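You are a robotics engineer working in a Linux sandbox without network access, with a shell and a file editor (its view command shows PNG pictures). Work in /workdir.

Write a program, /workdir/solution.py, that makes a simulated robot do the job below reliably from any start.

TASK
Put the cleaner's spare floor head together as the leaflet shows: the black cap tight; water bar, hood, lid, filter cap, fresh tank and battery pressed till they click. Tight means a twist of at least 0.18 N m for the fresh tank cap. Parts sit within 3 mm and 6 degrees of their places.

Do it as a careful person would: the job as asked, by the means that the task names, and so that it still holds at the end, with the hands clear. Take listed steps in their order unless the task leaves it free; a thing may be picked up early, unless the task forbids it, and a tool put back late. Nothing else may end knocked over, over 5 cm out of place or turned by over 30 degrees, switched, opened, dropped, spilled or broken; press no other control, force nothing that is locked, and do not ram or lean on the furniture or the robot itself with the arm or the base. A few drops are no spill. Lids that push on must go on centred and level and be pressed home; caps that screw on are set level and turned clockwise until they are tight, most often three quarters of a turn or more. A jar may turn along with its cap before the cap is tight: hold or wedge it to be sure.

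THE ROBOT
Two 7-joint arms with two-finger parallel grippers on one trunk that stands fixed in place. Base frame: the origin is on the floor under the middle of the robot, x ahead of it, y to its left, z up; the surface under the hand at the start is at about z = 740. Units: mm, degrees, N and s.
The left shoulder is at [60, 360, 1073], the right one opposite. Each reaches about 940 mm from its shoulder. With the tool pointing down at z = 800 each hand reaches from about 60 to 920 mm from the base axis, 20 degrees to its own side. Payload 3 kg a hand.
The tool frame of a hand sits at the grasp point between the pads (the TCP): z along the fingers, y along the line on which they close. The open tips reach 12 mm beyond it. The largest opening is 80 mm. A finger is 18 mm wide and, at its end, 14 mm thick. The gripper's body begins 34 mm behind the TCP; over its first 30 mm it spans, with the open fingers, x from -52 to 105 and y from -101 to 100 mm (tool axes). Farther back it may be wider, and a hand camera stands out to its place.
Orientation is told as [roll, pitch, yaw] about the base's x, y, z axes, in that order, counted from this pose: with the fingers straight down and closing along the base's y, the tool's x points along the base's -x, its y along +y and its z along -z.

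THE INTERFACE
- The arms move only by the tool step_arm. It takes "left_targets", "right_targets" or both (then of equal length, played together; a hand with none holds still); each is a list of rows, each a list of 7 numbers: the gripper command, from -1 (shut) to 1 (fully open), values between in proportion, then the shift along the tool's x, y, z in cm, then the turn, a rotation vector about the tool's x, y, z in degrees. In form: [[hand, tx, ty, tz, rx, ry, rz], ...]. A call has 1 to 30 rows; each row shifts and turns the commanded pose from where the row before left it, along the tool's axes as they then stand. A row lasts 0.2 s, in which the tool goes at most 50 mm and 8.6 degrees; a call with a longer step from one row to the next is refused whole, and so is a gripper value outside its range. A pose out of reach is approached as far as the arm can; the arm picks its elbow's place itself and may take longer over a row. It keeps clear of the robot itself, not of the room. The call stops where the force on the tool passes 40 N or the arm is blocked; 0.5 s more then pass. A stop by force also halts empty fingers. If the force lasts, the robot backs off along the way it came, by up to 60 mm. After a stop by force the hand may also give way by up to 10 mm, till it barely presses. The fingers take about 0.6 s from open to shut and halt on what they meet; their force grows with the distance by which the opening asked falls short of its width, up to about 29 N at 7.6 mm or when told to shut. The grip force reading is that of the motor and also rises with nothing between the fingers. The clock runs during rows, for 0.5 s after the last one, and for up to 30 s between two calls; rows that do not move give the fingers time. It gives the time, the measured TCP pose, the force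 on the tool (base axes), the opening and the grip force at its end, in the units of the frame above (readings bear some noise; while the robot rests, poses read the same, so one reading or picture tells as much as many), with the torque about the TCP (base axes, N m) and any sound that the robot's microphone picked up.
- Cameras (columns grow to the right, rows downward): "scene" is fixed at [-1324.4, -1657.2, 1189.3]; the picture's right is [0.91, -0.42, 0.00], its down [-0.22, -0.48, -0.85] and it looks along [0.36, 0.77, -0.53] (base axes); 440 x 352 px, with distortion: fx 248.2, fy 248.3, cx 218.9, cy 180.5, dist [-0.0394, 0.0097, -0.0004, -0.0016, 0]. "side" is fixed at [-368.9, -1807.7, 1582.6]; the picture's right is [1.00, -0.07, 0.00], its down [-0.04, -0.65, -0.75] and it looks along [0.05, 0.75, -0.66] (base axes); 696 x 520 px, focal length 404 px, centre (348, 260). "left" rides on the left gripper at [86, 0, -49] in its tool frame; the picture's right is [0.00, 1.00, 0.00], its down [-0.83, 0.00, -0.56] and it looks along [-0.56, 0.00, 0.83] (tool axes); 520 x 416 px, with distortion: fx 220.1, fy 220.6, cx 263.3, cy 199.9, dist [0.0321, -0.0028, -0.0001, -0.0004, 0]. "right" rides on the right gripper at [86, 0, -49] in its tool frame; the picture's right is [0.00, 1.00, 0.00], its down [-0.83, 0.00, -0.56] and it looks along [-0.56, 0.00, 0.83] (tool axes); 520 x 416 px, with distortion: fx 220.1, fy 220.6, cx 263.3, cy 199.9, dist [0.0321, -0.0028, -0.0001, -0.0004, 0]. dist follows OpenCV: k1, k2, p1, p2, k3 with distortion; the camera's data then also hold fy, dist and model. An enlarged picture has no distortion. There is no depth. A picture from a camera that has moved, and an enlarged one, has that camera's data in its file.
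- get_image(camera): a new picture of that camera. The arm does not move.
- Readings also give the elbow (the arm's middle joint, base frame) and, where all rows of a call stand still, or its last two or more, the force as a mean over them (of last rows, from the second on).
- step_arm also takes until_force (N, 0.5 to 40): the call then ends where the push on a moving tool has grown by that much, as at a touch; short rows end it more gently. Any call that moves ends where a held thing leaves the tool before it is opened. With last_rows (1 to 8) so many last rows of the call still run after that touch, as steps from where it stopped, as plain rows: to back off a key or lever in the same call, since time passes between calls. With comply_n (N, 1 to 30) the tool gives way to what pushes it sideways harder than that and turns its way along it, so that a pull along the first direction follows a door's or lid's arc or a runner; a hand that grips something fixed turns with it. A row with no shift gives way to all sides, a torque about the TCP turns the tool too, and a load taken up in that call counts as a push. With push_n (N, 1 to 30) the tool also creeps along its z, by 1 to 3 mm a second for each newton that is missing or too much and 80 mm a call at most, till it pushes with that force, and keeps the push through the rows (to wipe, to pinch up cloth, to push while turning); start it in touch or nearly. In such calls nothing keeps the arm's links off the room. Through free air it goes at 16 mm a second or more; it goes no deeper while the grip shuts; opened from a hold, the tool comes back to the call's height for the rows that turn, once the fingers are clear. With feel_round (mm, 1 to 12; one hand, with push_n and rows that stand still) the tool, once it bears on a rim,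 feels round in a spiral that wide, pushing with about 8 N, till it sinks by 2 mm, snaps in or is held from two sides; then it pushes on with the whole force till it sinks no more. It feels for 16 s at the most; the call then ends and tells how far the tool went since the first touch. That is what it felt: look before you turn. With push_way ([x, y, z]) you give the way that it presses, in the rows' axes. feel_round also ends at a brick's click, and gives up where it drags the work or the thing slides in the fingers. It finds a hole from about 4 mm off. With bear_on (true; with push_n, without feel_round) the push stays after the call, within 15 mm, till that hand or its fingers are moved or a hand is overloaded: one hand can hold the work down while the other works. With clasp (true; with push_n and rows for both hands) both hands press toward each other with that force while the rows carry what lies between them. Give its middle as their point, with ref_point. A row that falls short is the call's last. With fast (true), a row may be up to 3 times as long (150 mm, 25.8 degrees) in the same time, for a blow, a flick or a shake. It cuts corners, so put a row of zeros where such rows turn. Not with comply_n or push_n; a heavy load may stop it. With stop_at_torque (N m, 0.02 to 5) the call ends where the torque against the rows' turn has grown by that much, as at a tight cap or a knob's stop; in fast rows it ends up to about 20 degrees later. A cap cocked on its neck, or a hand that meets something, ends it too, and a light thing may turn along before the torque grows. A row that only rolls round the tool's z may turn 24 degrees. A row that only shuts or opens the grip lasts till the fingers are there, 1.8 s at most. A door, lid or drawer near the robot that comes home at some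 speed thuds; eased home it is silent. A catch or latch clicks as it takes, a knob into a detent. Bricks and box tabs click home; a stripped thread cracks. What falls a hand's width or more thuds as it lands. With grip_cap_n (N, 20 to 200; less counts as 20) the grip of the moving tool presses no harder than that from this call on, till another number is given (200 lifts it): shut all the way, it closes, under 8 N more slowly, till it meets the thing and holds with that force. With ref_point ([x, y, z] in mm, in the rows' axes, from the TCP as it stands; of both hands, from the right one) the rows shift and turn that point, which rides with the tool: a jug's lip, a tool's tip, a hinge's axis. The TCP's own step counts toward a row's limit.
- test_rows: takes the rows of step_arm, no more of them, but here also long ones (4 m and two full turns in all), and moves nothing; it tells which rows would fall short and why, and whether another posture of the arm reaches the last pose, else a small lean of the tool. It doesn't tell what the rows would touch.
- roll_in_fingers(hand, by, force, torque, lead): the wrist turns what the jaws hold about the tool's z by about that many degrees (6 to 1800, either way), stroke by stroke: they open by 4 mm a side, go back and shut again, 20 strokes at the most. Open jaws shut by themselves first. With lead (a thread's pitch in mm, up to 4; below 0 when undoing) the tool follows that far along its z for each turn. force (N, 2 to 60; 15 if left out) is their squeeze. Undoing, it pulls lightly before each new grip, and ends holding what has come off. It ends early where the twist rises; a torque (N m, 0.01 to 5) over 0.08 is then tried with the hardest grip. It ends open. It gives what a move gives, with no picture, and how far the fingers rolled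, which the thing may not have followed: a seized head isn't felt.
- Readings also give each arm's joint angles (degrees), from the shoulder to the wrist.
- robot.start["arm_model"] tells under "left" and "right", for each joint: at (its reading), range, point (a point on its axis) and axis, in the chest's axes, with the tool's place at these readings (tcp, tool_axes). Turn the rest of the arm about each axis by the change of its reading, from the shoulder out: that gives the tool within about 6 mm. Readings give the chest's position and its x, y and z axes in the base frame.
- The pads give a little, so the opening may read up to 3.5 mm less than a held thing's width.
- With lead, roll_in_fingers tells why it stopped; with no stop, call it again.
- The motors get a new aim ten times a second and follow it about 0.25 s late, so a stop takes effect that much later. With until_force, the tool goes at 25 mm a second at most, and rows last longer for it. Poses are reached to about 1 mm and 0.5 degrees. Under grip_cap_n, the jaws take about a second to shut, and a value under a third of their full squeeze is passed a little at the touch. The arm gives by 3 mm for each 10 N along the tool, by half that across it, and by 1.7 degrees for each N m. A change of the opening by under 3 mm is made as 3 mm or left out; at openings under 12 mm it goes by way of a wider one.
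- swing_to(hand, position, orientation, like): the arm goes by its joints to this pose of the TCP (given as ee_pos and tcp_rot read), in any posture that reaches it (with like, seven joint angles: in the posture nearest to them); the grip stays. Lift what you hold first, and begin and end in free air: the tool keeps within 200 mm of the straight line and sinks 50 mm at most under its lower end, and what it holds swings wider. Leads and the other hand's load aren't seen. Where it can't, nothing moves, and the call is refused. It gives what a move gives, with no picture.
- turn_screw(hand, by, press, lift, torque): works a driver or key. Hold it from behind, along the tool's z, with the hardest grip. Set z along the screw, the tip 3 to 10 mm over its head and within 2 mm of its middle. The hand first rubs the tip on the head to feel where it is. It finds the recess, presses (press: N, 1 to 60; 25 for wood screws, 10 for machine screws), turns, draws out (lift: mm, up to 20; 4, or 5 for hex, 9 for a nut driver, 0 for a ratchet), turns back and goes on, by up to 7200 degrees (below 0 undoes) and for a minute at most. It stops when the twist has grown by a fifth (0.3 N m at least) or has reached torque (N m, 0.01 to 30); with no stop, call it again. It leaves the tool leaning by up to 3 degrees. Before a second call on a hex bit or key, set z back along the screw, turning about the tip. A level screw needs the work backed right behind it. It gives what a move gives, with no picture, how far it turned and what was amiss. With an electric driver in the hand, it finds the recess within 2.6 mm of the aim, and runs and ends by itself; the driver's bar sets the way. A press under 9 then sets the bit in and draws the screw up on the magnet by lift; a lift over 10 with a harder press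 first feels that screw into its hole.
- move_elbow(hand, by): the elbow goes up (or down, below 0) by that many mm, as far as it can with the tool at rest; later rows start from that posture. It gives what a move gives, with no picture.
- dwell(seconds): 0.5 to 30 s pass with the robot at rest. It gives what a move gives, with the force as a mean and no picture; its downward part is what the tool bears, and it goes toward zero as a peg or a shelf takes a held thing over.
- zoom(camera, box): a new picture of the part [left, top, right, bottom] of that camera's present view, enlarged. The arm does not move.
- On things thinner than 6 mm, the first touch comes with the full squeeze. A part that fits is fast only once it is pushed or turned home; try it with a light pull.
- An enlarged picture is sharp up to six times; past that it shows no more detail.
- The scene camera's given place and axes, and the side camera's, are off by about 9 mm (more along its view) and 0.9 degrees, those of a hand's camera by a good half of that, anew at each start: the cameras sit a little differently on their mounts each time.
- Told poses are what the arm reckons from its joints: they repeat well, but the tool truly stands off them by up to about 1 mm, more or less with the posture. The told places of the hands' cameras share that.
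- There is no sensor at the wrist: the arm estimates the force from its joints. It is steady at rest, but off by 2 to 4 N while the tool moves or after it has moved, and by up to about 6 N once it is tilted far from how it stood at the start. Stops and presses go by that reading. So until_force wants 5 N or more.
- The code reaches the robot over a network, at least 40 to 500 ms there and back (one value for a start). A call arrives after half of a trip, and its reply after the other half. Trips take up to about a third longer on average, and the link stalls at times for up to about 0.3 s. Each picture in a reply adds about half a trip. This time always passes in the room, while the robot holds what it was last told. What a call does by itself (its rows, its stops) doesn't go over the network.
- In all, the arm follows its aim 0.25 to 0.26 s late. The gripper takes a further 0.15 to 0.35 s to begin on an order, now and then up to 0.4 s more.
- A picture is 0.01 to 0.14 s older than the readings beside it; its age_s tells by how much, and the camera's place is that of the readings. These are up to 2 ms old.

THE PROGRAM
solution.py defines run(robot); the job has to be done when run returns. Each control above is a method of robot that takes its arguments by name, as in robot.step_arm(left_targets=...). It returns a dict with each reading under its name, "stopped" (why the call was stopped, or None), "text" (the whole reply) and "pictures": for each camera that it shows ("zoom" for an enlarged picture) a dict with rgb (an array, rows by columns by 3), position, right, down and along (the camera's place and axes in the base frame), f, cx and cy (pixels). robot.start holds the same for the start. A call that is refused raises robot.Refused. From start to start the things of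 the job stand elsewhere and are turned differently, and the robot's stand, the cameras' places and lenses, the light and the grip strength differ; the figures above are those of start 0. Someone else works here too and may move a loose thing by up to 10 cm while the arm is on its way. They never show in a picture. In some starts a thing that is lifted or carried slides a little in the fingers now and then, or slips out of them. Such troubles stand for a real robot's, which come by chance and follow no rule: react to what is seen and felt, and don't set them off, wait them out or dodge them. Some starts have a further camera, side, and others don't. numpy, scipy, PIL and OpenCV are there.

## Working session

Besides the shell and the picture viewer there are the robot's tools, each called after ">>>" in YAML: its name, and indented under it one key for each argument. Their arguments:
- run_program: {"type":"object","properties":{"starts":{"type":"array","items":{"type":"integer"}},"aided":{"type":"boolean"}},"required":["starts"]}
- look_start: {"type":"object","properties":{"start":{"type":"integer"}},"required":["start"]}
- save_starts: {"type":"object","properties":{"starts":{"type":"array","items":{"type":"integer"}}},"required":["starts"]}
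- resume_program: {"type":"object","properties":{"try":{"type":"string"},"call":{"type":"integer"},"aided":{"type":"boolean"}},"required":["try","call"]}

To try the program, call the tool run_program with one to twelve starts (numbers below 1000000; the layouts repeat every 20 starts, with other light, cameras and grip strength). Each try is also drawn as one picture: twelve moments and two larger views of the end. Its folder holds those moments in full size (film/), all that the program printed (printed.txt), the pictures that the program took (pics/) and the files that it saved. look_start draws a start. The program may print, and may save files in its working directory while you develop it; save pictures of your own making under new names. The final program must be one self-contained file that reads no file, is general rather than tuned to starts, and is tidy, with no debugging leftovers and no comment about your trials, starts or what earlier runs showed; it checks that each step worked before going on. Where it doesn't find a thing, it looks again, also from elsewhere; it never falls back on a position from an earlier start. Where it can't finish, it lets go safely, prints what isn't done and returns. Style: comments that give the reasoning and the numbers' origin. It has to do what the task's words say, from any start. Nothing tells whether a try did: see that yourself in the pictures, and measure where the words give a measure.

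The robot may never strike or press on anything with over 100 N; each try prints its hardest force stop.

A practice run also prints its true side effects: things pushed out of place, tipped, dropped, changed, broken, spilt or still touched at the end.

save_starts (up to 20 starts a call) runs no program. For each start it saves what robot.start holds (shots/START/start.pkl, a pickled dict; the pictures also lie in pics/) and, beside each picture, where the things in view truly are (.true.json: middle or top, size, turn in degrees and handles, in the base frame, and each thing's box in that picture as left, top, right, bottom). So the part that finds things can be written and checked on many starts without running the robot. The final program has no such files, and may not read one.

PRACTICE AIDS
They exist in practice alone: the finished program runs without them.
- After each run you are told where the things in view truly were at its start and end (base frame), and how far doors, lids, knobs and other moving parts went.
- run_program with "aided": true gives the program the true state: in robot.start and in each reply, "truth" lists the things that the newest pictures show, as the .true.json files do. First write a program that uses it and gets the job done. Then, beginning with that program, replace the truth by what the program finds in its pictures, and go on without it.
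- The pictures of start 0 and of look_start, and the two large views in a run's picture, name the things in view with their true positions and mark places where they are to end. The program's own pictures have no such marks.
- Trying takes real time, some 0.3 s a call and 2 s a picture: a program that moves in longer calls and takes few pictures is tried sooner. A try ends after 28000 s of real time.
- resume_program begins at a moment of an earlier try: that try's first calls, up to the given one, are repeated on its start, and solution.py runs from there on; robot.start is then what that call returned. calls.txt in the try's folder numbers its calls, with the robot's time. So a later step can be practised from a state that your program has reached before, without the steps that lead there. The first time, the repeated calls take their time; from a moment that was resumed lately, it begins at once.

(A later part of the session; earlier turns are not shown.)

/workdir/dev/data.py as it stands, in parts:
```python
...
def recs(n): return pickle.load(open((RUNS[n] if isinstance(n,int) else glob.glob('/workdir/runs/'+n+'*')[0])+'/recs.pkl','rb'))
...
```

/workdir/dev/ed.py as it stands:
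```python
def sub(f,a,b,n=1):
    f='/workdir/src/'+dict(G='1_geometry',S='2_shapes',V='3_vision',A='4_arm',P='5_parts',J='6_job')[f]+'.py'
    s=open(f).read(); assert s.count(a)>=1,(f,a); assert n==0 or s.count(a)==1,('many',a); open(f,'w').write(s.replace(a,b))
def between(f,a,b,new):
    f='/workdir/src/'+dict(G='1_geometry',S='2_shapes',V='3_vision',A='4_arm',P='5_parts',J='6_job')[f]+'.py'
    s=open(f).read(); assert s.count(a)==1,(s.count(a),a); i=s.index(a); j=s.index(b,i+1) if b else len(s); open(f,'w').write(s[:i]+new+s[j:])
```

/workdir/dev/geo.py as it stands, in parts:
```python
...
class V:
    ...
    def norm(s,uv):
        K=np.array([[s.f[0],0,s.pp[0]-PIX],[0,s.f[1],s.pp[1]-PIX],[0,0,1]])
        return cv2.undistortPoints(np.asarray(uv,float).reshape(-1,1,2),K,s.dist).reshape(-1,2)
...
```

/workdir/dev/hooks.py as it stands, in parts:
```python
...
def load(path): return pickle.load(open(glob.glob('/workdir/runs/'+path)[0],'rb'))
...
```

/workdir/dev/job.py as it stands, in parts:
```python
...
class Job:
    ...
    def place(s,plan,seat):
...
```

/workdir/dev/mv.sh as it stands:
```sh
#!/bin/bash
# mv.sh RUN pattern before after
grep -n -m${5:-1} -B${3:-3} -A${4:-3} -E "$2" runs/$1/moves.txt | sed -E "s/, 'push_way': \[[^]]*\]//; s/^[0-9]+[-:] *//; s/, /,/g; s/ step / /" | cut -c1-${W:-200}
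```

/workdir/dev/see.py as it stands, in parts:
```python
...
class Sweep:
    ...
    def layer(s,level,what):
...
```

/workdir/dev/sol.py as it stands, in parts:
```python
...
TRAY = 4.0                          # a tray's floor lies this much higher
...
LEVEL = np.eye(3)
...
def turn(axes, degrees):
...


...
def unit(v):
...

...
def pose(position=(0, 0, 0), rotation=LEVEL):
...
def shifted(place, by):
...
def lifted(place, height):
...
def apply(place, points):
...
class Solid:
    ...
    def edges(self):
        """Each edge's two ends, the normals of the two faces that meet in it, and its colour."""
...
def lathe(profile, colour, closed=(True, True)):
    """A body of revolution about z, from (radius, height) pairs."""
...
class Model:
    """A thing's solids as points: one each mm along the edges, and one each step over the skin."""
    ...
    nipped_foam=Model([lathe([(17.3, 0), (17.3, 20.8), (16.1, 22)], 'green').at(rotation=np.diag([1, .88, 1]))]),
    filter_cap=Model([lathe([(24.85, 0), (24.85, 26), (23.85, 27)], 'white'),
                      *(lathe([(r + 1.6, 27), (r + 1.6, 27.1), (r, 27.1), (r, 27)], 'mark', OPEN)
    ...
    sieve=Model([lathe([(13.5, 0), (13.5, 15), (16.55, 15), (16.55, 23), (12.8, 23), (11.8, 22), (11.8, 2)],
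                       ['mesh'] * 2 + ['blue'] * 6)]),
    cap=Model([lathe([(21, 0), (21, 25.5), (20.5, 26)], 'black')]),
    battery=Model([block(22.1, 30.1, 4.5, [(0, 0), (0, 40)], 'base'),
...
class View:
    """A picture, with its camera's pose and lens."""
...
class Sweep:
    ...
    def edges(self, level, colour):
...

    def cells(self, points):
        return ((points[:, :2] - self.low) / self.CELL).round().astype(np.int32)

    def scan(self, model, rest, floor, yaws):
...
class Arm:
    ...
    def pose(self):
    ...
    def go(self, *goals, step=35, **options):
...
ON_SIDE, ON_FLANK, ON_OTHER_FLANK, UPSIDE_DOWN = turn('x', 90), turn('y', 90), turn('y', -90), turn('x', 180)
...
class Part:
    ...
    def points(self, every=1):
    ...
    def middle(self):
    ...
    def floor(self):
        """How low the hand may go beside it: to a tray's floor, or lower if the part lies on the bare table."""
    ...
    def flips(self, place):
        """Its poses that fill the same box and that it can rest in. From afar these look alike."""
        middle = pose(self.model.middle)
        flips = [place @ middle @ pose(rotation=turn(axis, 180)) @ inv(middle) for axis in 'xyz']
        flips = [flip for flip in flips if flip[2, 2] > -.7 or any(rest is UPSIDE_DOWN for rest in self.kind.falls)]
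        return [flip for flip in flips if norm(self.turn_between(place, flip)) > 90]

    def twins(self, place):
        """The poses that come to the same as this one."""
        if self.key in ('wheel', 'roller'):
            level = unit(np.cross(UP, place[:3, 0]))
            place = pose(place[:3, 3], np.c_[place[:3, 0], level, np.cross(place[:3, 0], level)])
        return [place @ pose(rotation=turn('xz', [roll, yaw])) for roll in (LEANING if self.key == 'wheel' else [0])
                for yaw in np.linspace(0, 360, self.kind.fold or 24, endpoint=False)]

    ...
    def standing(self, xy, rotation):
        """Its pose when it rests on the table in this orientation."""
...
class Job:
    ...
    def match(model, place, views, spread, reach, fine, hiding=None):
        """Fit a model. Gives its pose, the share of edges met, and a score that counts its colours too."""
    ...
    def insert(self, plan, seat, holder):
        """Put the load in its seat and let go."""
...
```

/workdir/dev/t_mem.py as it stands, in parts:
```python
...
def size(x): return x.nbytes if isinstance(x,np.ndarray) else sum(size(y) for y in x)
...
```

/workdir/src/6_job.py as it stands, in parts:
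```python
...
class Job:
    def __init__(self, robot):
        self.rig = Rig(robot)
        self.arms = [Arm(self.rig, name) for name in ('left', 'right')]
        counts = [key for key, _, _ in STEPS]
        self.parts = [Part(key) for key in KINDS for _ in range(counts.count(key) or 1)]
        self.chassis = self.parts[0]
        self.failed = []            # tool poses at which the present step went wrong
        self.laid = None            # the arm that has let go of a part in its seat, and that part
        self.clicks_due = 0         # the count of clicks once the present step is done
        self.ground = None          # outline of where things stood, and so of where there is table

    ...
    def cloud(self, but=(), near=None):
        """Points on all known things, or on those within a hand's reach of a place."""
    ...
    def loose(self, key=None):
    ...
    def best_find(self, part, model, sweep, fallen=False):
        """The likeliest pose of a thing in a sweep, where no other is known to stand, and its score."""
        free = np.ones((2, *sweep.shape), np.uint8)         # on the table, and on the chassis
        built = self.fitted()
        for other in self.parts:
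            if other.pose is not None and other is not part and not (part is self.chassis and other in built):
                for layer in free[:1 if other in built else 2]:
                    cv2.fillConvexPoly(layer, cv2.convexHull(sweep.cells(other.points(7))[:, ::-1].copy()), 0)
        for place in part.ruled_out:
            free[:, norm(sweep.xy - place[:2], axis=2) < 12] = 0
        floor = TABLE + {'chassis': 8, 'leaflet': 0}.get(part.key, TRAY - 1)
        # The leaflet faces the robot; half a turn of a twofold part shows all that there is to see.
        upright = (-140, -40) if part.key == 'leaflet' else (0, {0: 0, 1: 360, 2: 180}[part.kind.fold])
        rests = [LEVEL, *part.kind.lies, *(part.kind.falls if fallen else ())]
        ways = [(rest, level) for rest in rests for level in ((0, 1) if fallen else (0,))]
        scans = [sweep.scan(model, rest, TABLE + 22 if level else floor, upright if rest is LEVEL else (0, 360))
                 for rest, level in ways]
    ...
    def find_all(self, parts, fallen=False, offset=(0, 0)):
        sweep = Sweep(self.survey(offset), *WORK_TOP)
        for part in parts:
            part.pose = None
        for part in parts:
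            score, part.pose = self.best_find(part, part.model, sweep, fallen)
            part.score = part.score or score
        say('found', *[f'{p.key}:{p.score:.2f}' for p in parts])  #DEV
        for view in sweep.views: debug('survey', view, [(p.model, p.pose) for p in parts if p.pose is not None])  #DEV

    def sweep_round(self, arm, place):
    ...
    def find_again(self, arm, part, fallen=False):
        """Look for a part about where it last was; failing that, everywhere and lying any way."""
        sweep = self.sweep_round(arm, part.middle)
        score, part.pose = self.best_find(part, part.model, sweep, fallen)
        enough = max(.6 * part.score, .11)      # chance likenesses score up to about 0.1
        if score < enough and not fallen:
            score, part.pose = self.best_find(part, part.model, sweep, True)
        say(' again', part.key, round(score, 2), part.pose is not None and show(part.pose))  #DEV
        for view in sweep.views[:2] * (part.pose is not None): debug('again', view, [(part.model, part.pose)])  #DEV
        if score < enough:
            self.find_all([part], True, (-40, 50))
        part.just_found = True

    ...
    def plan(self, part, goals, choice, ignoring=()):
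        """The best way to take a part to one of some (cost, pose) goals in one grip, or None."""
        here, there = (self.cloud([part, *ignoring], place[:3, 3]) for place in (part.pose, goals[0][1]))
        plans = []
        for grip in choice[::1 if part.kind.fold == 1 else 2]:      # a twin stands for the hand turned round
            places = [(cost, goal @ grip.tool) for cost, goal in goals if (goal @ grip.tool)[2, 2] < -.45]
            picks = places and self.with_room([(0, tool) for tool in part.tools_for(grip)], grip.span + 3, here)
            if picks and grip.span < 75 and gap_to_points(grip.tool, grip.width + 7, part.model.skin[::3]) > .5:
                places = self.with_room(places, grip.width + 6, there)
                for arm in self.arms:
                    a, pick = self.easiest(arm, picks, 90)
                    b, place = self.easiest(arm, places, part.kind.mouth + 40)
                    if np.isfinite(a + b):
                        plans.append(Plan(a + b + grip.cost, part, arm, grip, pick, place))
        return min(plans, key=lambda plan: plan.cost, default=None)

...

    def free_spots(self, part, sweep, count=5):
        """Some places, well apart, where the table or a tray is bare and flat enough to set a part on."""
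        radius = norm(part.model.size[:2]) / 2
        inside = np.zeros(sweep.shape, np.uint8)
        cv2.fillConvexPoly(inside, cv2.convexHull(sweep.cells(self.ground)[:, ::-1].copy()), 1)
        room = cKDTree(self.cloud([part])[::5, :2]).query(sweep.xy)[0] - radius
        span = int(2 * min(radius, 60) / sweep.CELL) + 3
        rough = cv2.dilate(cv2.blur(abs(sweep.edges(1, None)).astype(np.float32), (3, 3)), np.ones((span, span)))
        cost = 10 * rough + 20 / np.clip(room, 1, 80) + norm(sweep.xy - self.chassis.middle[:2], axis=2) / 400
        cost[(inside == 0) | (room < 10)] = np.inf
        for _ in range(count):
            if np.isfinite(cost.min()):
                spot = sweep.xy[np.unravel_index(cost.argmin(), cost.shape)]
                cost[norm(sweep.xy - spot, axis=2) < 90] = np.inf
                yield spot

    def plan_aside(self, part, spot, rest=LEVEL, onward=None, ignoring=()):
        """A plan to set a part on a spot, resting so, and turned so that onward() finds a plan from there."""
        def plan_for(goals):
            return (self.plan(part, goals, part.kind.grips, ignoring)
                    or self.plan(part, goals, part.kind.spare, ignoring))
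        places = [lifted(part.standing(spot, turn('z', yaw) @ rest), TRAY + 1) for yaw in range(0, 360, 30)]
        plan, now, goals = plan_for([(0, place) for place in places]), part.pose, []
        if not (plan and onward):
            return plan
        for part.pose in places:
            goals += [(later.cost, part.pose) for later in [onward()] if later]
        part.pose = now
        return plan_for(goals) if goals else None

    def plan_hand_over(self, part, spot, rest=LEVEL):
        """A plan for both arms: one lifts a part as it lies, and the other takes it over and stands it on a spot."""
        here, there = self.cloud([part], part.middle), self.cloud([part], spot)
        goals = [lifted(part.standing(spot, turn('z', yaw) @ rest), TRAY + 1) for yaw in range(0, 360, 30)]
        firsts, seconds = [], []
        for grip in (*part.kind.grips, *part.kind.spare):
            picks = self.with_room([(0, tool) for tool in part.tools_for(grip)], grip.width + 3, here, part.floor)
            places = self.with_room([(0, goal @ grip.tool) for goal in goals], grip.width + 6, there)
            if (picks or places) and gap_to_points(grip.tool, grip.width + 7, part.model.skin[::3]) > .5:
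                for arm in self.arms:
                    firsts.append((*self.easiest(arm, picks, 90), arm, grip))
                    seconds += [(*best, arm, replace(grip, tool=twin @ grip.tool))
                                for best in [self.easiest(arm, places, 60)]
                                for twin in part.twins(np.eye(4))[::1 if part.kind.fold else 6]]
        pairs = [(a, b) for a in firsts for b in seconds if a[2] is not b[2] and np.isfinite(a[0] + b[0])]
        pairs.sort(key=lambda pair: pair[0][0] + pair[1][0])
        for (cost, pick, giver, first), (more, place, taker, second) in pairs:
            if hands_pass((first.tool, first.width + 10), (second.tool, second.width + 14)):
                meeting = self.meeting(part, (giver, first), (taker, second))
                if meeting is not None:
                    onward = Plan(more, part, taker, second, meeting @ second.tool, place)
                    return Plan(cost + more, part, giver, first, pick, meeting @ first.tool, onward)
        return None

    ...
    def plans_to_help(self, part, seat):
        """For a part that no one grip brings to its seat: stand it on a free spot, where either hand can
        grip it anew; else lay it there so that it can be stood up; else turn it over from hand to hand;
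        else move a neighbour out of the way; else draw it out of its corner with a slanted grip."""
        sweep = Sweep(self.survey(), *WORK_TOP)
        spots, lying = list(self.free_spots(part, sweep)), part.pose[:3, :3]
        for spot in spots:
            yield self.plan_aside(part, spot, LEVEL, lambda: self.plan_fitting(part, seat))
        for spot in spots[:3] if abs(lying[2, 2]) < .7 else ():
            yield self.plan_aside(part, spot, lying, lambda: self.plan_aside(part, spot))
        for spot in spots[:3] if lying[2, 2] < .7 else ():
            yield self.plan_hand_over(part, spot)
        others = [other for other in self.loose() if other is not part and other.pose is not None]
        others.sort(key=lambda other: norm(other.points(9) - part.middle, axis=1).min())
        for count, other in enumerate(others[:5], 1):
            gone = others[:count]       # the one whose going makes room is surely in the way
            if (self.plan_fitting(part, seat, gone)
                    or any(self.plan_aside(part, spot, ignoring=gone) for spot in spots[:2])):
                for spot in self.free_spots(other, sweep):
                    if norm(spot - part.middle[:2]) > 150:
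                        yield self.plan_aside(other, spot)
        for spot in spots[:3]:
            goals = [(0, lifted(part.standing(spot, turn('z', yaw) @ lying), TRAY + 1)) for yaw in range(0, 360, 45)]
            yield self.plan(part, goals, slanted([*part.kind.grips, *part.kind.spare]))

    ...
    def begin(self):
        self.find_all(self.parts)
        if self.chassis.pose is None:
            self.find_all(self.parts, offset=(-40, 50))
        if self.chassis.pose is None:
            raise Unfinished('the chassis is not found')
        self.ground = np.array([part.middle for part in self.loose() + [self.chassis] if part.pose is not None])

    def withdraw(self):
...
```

View /workdir/dev/t.png

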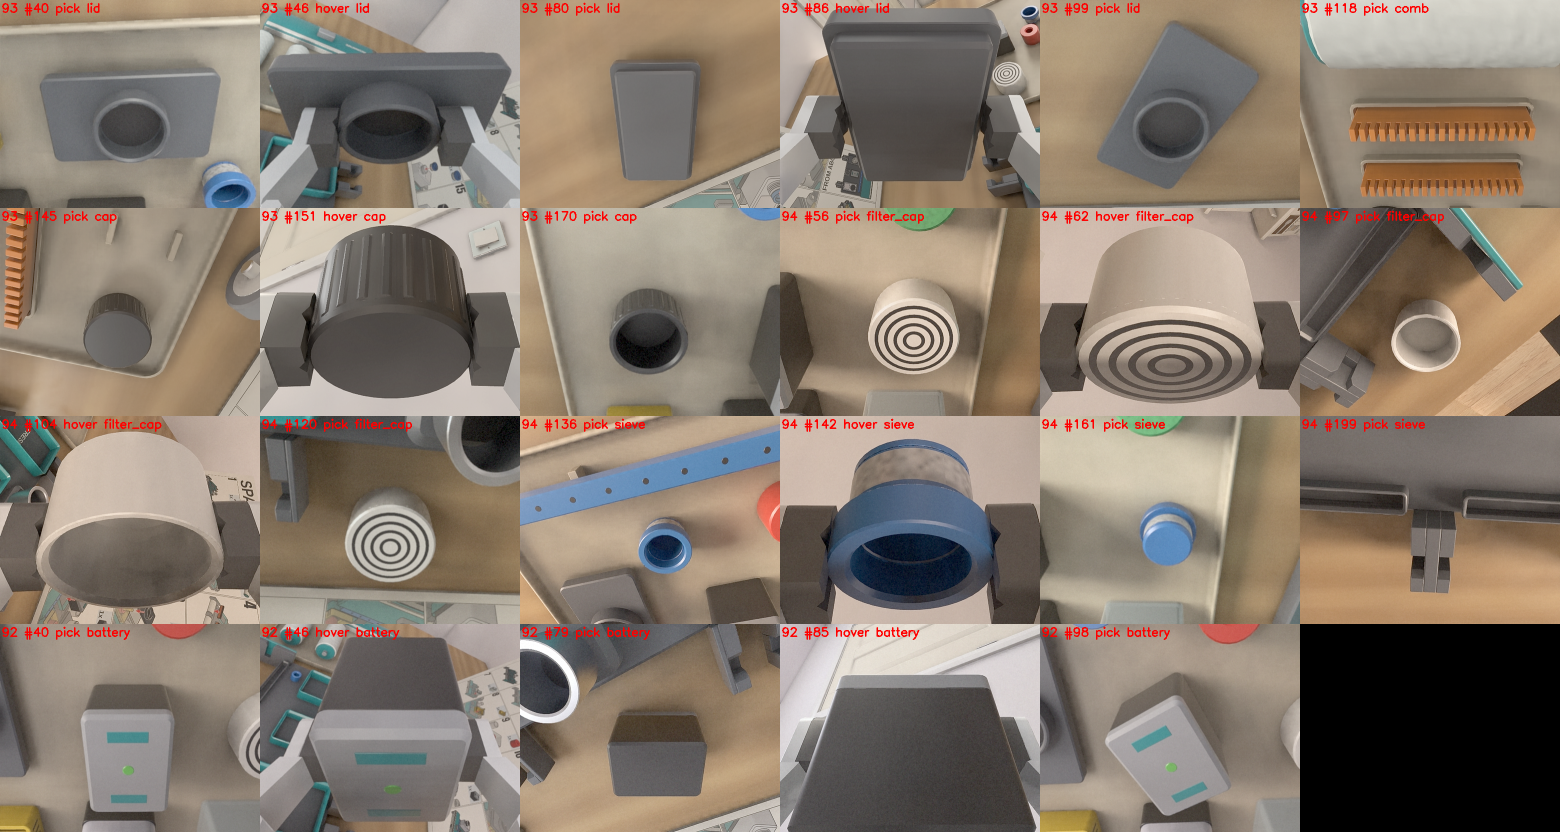

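```bash
cd /workdir && python3 - <<'E'
import pickle,numpy as np
last=None
for r in pickle.load(open('runs/039_start93/recs.pkl','rb')):
    for t in r['truth'] or []:
        if 'chassis' in t['name']:
            m=np.round(t.get('middle')).tolist()
            if m!=last: print(r['call'],m,r['both']); last=m
D=pickle.load(open('runs/036_start93/state_0.pkl','rb'))
for p in D['parts']:
    if p['key']=='comb': print(p['pose'][:3,3].round(1),p['score'])
E
sed -n 15,15p runs/039_start93/moves.txt | cut -c1-100;  sed -n 89,103p runs/039_start93/moves.txt | sed -E "s/ F\[[^]]*\] T\[[^]]*\]//; s/, /,/g" | cut -c1-150; W=150 dev/mv.sh 036_start93 'TROUBLE comb' 9 3
cat > dev/t_under.py <<'E'
import sys; sys.path.insert(0,'/workdir/dev')
from sol import *
import hooks
def views(run,calls):
    out=[]
    for r in pickle.load(open(f'/workdir/runs/{run}/recs.pkl','rb')):
        if r['call'] in calls:
            tag,T,cast,items=r['fits'][0]; out.append((View(r['pic'],T,cast),items[0][1]))
    return out
import pickle
if __name__=='__main__':
  for key,run,call,H,R,rng in (('cap','039_start93',170,26,21,np.arange(16,19.1,.4)),('filter_cap','039_start94',104,27,24.85,np.arange(20,23.1,.4)),('filter_cap','039_start94',97,27,24.85,np.arange(20,23.1,.4))):
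    (v,T),=views(run,[call])
    if key=='cap': T=T@pose((0,0,H),turn('x',180))
    out=[]
    for r in rng:
        m=Model([lathe([(r,H-3),(r,0),(R,0),(R,H-.7),(R-.7,H)],'black')]); p,met,sc=Job.match(m,T,[v],(2,2,1,1,1,1),6,.2); out.append(f'{r:.1f}:{met:.2f}')
    print(key,*out)
E
python3 dev/t_under.py
```

```text
found chassis:0.34 leaflet:0.31 hood:0.45 bar:0.59 roller:0.49 roller:0.48 basket:0.34 float:0.50 fo
   #111 265s step r [539.3,-249.6,1029.2] [0.0,23.9,-0.2] w80.0 g0.0   q[3,7,8,114,4,83,11]
   #113 267s step r [719.6,-255.3,1030.0] [0.0,23.9,-0.3] w80.0 g0.0   q[4,44,6,57,0,103,10]
comb left cost 15.1 pick [467.1 215.2 772.3   0.2   0.2 -90.5] place [ 488.    11.3 1051.3  -45.     0.     0. ] room 1.3 10
   #115 272s step r [400.1,-500.4,1080.3] [0.2,0.2,0.1] w80.0 g0.0   q[-15,-33,-7,149,-4,64,-19]
   #116 276s step l [467.0,253.7,852.7] [-0.1,0.0,-0.5] w80.0 g0.0   q[-11,5,25,153,-5,23,18]
   #117 277s move l [467.0,253.7,852.7] [-0.1,0.0,-0.5] w80.0 g0.0 {'by': 300}  left hand out of reach,approached as far as the arm can: row 1 q[-11,5
 seen [ 5.6 -1.5  0.2 -0.3  0.2  0.3] 0.68 0.67 [0.8  0.81]
   #119 280s step l [515.2,183.8,951.0] [0.1,24.1,-0.1] w80.0 g0.0   q[-8,13,28,120,2,72,19]
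   #120 281s move l [515.1,183.8,950.7] [0.0,24.1,-0.1] w80.0 g0.0 {'by': 300}  left hand out of reach,approached as far as the arm can: row 1 q[-8,13
   #122 284s step l [614.9,253.7,950.2] [0.0,24.2,0.0] w80.0 g0.0   q[-12,26,24,100,-6,79,15]
   #123 285s move l [615.0,253.6,950.1] [0.0,24.1,-0.1] w80.0 g0.1 {'by': 300}  left hand out of reach,approached as far as the arm can: row 1 q[-12,2
   #125 287s step l [515.3,322.9,950.3] [-0.2,23.9,0.0] w80.0 g0.1   q[-18,8,23,126,-1,71,5]
   #126 288s move l [515.5,323.2,950.2] [-0.2,23.9,-0.1] w80.0 g0.1 {'by': 300}  left hand out of reach,approached as far as the arm can: row 1 q[-18,
 again comb 0.31 [510.1 260.9 742.1  -0.3  -0.2  89.4]
   #128 291s step l [538.8,100.1,1030.3] [-0.1,23.9,0.0] w80.0 g0.1   q[-3,17,31,103,3,84,28]
#105 234s l [400.9,500.2,1081.2] [0.0,0.2,0.2] F[0.9,-1.2,0.8] T[-0.07,-0.05,0.01] w80.0 g0.0   
#106 239s swin l [399.8,499.6,1079.4] [0.1,0.0,-0.2] F[0.6,-1.9,0.1] T[0.12,-0.04,0.04] w80.0 g0.1 {'position': [400.0,500.0,1080.0],'orientation': [0
comb left cost 5.8 pick [476.3 253.6 770.3  -0.1  -0.1 -89.9] place [376.4  61.1 799.1   0.1   0.  -88.3] room 10 3.0
#107 242s l [476.9,254.1,853.0] [-0.1,-0.1,0.5] F[-0.1,-2.1,0.6] T[0.09,-0.15,0.03] w80.0 g0.0   
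seen [ 5.4  4.7  2.  -3.7 -0.3 -0.2] 0.7 0.76 [0.9  0.91]
#109 245s l [525.9,183.8,951.2] [-0.1,23.9,0.1] F[1.2,-1.5,0.7] T[0.12,-0.17,-0.02] w80.0 g0.1   
#111 247s l [625.9,254.0,950.0] [-0.1,23.9,0.1] F[1.3,-1.4,0.4] T[0.08,-0.16,-0.01] w80.0 g0.1   
#113 249s l [525.2,323.4,951.7] [0.1,24.0,-0.2] F[1.6,-2.1,-0.3] T[0.04,-0.06,-0.02] w80.0 g0.0   
again comb 0.3 [468.1 259.2 740.7   2.3   1.9  89.8]
TROUBLE comb it is not where it was
comb left cost 5.8 pick [469.2 259.1 770.7   0.2   0.2 -90.2] place [376.4  61.1 799.1   0.1   0.  -88.3] room 10 3.0
#115 252s l [468.8,258.8,852.7] [-0.2,0.2,-0.1] F[0.0,-1.8,0.0] T[0.11,-0.14,0.0] w80.0 g0.1   
seen [-0.6 -1.3  1.7 -1.5  0.3 -0. ] 0.65 0.64 [0.81 0.79]
cap 16.0:0.38 16.4:0.47 16.8:0.46 17.2:0.54 17.6:0.46 18.0:0.45 18.4:0.44 18.8:0.44
filter_cap 20.0:0.62 20.4:0.61 20.8:0.59 21.2:0.57 21.6:0.57 22.0:0.57 22.4:0.56 22.8:0.62
filter_cap 20.0:0.57 20.4:0.60 20.8:0.62 21.2:0.66 21.6:0.68 22.0:0.65 22.4:0.59 22.8:0.57AttributeError: 'NoneType' object has no attribute 'rint'

The above exception was the direct cause of the following exception:

Traceback (most recent call last):
  File "<stdin>", line 6, in <module>
TypeError: loop of ufunc does not support argument 0 of type NoneType which has no callable rint method
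```

```bash
cd /workdir && python3 - <<'E'
import pickle,numpy as np
last=None
for r in pickle.load(open('runs/039_start93/recs.pkl','rb')):
    for t in r['truth'] or []:
        if 'chassis' in t['name']:
            m=str({k:v for k,v in t.items() if k not in('box','boxes','name','size')})[:70]
            if m!=last: print(r['call'],m,r['both']); last=m
E
cat > dev/e.py <<'E'
from ed import *
sub('S',"""lathe([(24.85, 0), (24.85, 26), (23.85, 27)], 'white')""","""lathe([(21.5, 24), (21.5, 0), (24.85, 0), (24.85, 26), (23.85, 27)], 'white')""")
sub('S',"""['mesh'] * 2 + ['blue'] * 6""","""['blue', 'mesh'] + ['blue'] * 6""")
sub('S',"""lathe([(21, 0), (21, 25.5), (20.5, 26)], 'black')""","""lathe([(17.2, 22), (17.2, 0), (21, 0), (21, 25.5), (20.5, 26)], 'black')""")
between('P','''        flips = [place @ middle''','''    def twins''','''        flips = [place @ middle @ pose(rotation=turn(axis, 180)) @ inv(middle)
                 for axis in ('xyz' if self.kind.fold == 1 else 'x')]
        return [flip for flip in flips if flip[2, 2] > -.7 or any(rest is UPSIDE_DOWN for rest in self.kind.falls)]

''')
sub('J','''                for layer in free[:1 if other in built else 2]:
                    cv2.fillConvexPoly(layer, cv2.convexHull(sweep.cells(other.points(7))[:, ::-1].copy()), 0)
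''','''                for layer in free[:1 if other in built else 2]:
                    layer[sweep.covered(other.points(7), margin=1)] = 0
''')
sub('V','''    def cells(self, points):
        return ((points[:, :2] - self.low) / self.CELL).round().astype(np.int32)
''','''    def covered(self, points, margin=0):
        """The cells under the hull of the points, and a margin of so many round it."""
        cells = ((points[:, :2] - self.low) / self.CELL).round().astype(np.int32)
        mask = cv2.fillConvexPoly(np.zeros(self.shape, np.uint8), cv2.convexHull(cells[:, ::-1].copy()), 1)
        return cv2.dilate(mask, np.ones((2 * margin + 1,) * 2)) > 0
''')
between('J','''    def free_spots''','''        def plan_for(goals):''','''    def free_spots(self, part, sweep, count=5):
        """Some places, well apart, where the table or a tray is bare and flat enough to set a part on."""
        radius, half_width = norm(part.model.size[:2]) / 2, part.model.size[:2].min() / 2
        room = cKDTree(self.cloud([part])[::5, :2]).query(sweep.xy)[0]
        span = int(2 * min(radius, 60) / sweep.CELL) + 3
        rough = cv2.dilate(cv2.blur(abs(sweep.edges(1, None)).astype(np.float32), (3, 3)), np.ones((span, span)))
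        cost = 10 * rough + 20 / np.clip(room - radius, 10, 80) + np.maximum(radius + 10 - room, 0) / 15
        cost += norm(sweep.xy - self.chassis.middle[:2], axis=2) / 400
        cost[~sweep.covered(self.ground) | (room < half_width + 15)] = np.inf
        for _ in range(count):
            if np.isfinite(cost.min()):
                spot = sweep.xy[np.unravel_index(cost.argmin(), cost.shape)]
                cost[norm(sweep.xy - spot, axis=2) < 90] = np.inf
                yield spot

    def stands(self, part, spot, rest):
        """The poses in which a part fits on a spot, resting so, just higher than a tray's floor."""
        others = cKDTree(self.cloud([part])[::3, :2])
        places = [lifted(part.standing(spot, turn('z', yaw) @ rest), TRAY + 1) for yaw in range(0, 360, 30)]
        return [place for place in places if others.query(apply(place, part.model.skin[::20])[:, :2])[0].min() > 8]

    def plan_aside(self, part, spot, rest=LEVEL, onward=None, ignoring=()):
        """A plan to set a part on a spot, resting so, and turned so that onward() finds a plan from there."""
''')
sub('J','''        places = [lifted(part.standing(spot, turn('z', yaw) @ rest), TRAY + 1) for yaw in range(0, 360, 30)]
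        plan, now, goals''','''        places = self.stands(part, spot, rest)
        plan, now, goals''')
sub('J','''        return plan_for(goals) if goals else None''','''        return plan_for(goals)''')
sub('J','''        here, there = (self.cloud([part, *ignoring], place[:3, 3]) for place in (part.pose, goals[0][1]))
''','''        if not goals:
            return None
        here, there = (self.cloud([part, *ignoring], place[:3, 3]) for place in (part.pose, goals[0][1]))
''')
sub('J','''        goals = [lifted(part.standing(spot, turn('z', yaw) @ rest), TRAY + 1) for yaw in range(0, 360, 30)]
        firsts, seconds = [], []''','''        goals, firsts, seconds = self.stands(part, spot, rest), [], []''')
sub('J','''            goals = [(0, lifted(part.standing(spot, turn('z', yaw) @ lying), TRAY + 1)) for yaw in range(0, 360, 45)]
''','''            goals = [(0, place) for place in self.stands(part, spot, lying)]
''')
sub('J','''        for spot in spots[:3] if lying[2, 2] < .7 else ():
            yield self.plan_hand_over''','''        for spot in spots if lying[2, 2] < .7 else ():
            yield self.plan_hand_over''')
sub('J','''        self.ground = np.array([part.middle for part in self.loose() + [self.chassis] if part.pose is not None])
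''','''        self.ground = self.cloud()[::20]
''')
sub('J','''# outline of where things stood, and so of where there is table''','''# points on the things as they stood: between those there is table''')
sub('J','''            part.score = part.score or score

''','''            part.score = part.score or score
        return score

''')
sub('J','''        if score < enough:
            self.find_all([part], True, (-40, 50))
''','''        if score < enough and self.find_all([part], True, (-40, 50)) < enough:
            part.ruled_out = part.ruled_out[-1:]        # it may have been ruled out where it is
''')
E
cd dev && python3 e.py && cd .. && grep -n "\.cells(" src/*.py dev/t_*.py; sed -n '/def find_all/,/def sweep_round/p' src/6_job.py | cut -c1-150
cat > dev/x_drop.py <<'E'
import os,re
N=int(re.findall(r'start(\d+)',os.getcwd())[-1]); RNG=np.random.default_rng(N+int(os.path.basename(os.getcwd())[:3]))
DROP=[['comb','lid','cap'],['bar','sieve','battery'],['comb','filter_cap','foam'],['wheel','basket','fresh'],['bar','float','lid'],['comb','dirty','cap']][N%6]
_insert=Job.insert
def insert(self,plan,seat,holder):
    key,arm=plan.part.key,plan.arm
    if key in DROP:
        DROP.remove(key); way=unit((plan.place-arm.aim)[:3,3]*[1,1,0])
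        goal=shifted(lifted(arm.aim,RNG.uniform(60,85)),way*RNG.uniform(0,50))@pose(rotation=turn('xy',RNG.uniform(-14,14,2)))
        arm.go(lifted(arm.aim,60),goal); say('TROUBLE inject',key); arm.opening=80
        arm.go(shifted(goal,way*70),step=18)
    return _insert(self,plan,seat,holder)
Job.insert=insert
E
python3 build.py dev - dev/x_drop.py; python3 dev/t_mem.py | tail -1; python3 dev/t_ho.py | head -6
```

```text
4 {'centre': [445.0, -5.0, 778.0], 'yaw': -88.0, 'tilt': 0, 'foot_top_z' {'left': ([538.7, 100.1, 1030.6], [-0.4, 24.0, -0.2]), 'right': ([399.8, -499.5, 1079.5], [-0.1, 0.0, 0.1])}
80 {'centre': [380.0, -3.0, 778.0], 'yaw': -90.0, 'tilt': 0, 'foot_top_z' {'left': ([607.8, 6.8, 851.8], [-0.1, 0.1, -30.9]), 'right': ([400.0, -500.0, 1079.3], [0.0, 0.2, 0.3])}Traceback (most recent call last):
  File "/workdir/dev/e.py", line 68, in <module>
    sub('J','''            part.score = part.score or score
    ~~~^^^^^^^^^^^^^^^^^^^^^^^^^^^^^^^^^^^^^^^^^^^^^^^^^^^^
    
    
    ...<2 lines>...
    
    
    ''')
    ^^^^
  File "/workdir/dev/ed.py", line 3, in sub
    s=open(f).read(); assert s.count(a)>=1,(f,a); assert n==0 or s.count(a)==1,('many',a); open(f,'w').write(s.replace(a,b))
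                             ^^^^^^^^^^^^^
AssertionError: ('/workdir/src/6_job.py', '            part.score = part.score or score\n\n')
sed: can't read src/6_job.py: No such file or directory
bash: dev/x_drop.py: No such file or directory
python3.13: can't open file '/workdir/dev/build.py': [Errno 2] No such file or directory
python3.13: can't open file '/workdir/dev/dev/t_mem.py': [Errno 2] No such file or directory
python3.13: can't open file '/workdir/dev/dev/t_ho.py': [Errno 2] No such file or directory
```

```bash
cd /workdir && wc -l src/*.py && cat dev/e.py && cat build.py
```

```text
    84 src/1_geometry.py
   239 src/2_shapes.py
   440 src/3_vision.py
   233 src/4_arm.py
   188 src/5_parts.py
   856 src/6_job.py
  2040 total
from ed import *
sub('S',"""lathe([(24.85, 0), (24.85, 26), (23.85, 27)], 'white')""","""lathe([(21.5, 24), (21.5, 0), (24.85, 0), (24.85, 26), (23.85, 27)], 'white')""")
sub('S',"""['mesh'] * 2 + ['blue'] * 6""","""['blue', 'mesh'] + ['blue'] * 6""")
sub('S',"""lathe([(21, 0), (21, 25.5), (20.5, 26)], 'black')""","""lathe([(17.2, 22), (17.2, 0), (21, 0), (21, 25.5), (20.5, 26)], 'black')""")
between('P','''        flips = [place @ middle''','''    def twins''','''        flips = [place @ middle @ pose(rotation=turn(axis, 180)) @ inv(middle)
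                 for axis in ('xyz' if self.kind.fold == 1 else 'x')]
        return [flip for flip in flips if flip[2, 2] > -.7 or any(rest is UPSIDE_DOWN for rest in self.kind.falls)]

''')
sub('J','''                for layer in free[:1 if other in built else 2]:
                    cv2.fillConvexPoly(layer, cv2.convexHull(sweep.cells(other.points(7))[:, ::-1].copy()), 0)
''','''                for layer in free[:1 if other in built else 2]:
                    layer[sweep.covered(other.points(7), margin=1)] = 0
''')
sub('V','''    def cells(self, points):
        return ((points[:, :2] - self.low) / self.CELL).round().astype(np.int32)
''','''    def covered(self, points, margin=0):
        """The cells under the hull of the points, and a margin of so many round it."""
        cells = ((points[:, :2] - self.low) / self.CELL).round().astype(np.int32)
        mask = cv2.fillConvexPoly(np.zeros(self.shape, np.uint8), cv2.convexHull(cells[:, ::-1].copy()), 1)
        return cv2.dilate(mask, np.ones((2 * margin + 1,) * 2)) > 0
''')
between('J','''    def free_spots''','''        def plan_for(goals):''','''    def free_spots(self, part, sweep, count=5):
        """Some places, well apart, where the table or a tray is bare and flat enough to set a part on."""
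        radius, half_width = norm(part.model.size[:2]) / 2, part.model.size[:2].min() / 2
        room = cKDTree(self.cloud([part])[::5, :2]).query(sweep.xy)[0]
        span = int(2 * min(radius, 60) / sweep.CELL) + 3
        rough = cv2.dilate(cv2.blur(abs(sweep.edges(1, None)).astype(np.float32), (3, 3)), np.ones((span, span)))
        cost = 10 * rough + 20 / np.clip(room - radius, 10, 80) + np.maximum(radius + 10 - room, 0) / 15
        cost += norm(sweep.xy - self.chassis.middle[:2], axis=2) / 400
        cost[~sweep.covered(self.ground) | (room < half_width + 15)] = np.inf
        for _ in range(count):
            if np.isfinite(cost.min()):
                spot = sweep.xy[np.unravel_index(cost.argmin(), cost.shape)]
                cost[norm(sweep.xy - spot, axis=2) < 90] = np.inf
                yield spot

    def stands(self, part, spot, rest):
        """The poses in which a part fits on a spot, resting so, just higher than a tray's floor."""
        others = cKDTree(self.cloud([part])[::3, :2])
        places = [lifted(part.standing(spot, turn('z', yaw) @ rest), TRAY + 1) for yaw in range(0, 360, 30)]
        return [place for place in places if others.query(apply(place, part.model.skin[::20])[:, :2])[0].min() > 8]

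    def plan_aside(self, part, spot, rest=LEVEL, onward=None, ignoring=()):
        """A plan to set a part on a spot, resting so, and turned so that onward() finds a plan from there."""
''')
sub('J','''        places = [lifted(part.standing(spot, turn('z', yaw) @ rest), TRAY + 1) for yaw in range(0, 360, 30)]
        plan, now, goals''','''        places = self.stands(part, spot, rest)
        plan, now, goals''')
sub('J','''        return plan_for(goals) if goals else None''','''        return plan_for(goals)''')
sub('J','''        here, there = (self.cloud([part, *ignoring], place[:3, 3]) for place in (part.pose, goals[0][1]))
''','''        if not goals:
            return None
        here, there = (self.cloud([part, *ignoring], place[:3, 3]) for place in (part.pose, goals[0][1]))
''')
sub('J','''        goals = [lifted(part.standing(spot, turn('z', yaw) @ rest), TRAY + 1) for yaw in range(0, 360, 30)]
        firsts, seconds = [], []''','''        goals, firsts, seconds = self.stands(part, spot, rest), [], []''')
sub('J','''            goals = [(0, lifted(part.standing(spot, turn('z', yaw) @ lying), TRAY + 1)) for yaw in range(0, 360, 45)]
''','''            goals = [(0, place) for place in self.stands(part, spot, lying)]
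''')
sub('J','''        for spot in spots[:3] if lying[2, 2] < .7 else ():
            yield self.plan_hand_over''','''        for spot in spots if lying[2, 2] < .7 else ():
            yield self.plan_hand_over''')
sub('J','''        self.ground = np.array([part.middle for part in self.loose() + [self.chassis] if part.pose is not None])
''','''        self.ground = self.cloud()[::20]
''')
sub('J','''# outline of where things stood, and so of where there is table''','''# points on the things as they stood: between those there is table''')
sub('J','''            part.score = part.score or score

''','''            part.score = part.score or score
        return score

''')
sub('J','''        if score < enough:
            self.find_all([part], True, (-40, 50))
''','''        if score < enough and self.find_all([part], True, (-40, 50)) < enough:
            part.ruled_out = part.ruled_out[-1:]        # it may have been ruled out where it is
''')
"""python3 build.py dev [RUN/state_N.pkl] | final"""
import sys,glob,re
L=''.join(open(f).read() for f in sorted(glob.glob('/workdir/src/[0-9]_*.py'))).split('\n')
dev='\n'.join(l for l in L if not l.endswith('#FINAL'))
head="import sys; sys.path.insert(0,'/workdir/dev')\nimport hooks\nfrom hooks import attach,say,show,debug,keep,restore\n"
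tail="\nhooks.G.update(globals())\n"
open('/workdir/dev/sol.py','w').write(head+dev+tail)
if sys.argv[1]=='final': open('/workdir/solution.py','w').write('\n'.join(re.sub(r'\s*#FINAL$','',l) for l in L if not l.endswith('#DEV')))
elif sys.argv[1]=='dev': open('/workdir/solution.py','w').write(head+dev+tail+(f"hooks.resume({sys.argv[2]!r})\n" if len(sys.argv)>2 and sys.argv[2]!='-' else '')+(open(sys.argv[3]).read() if len(sys.argv)>3 else ''))
```

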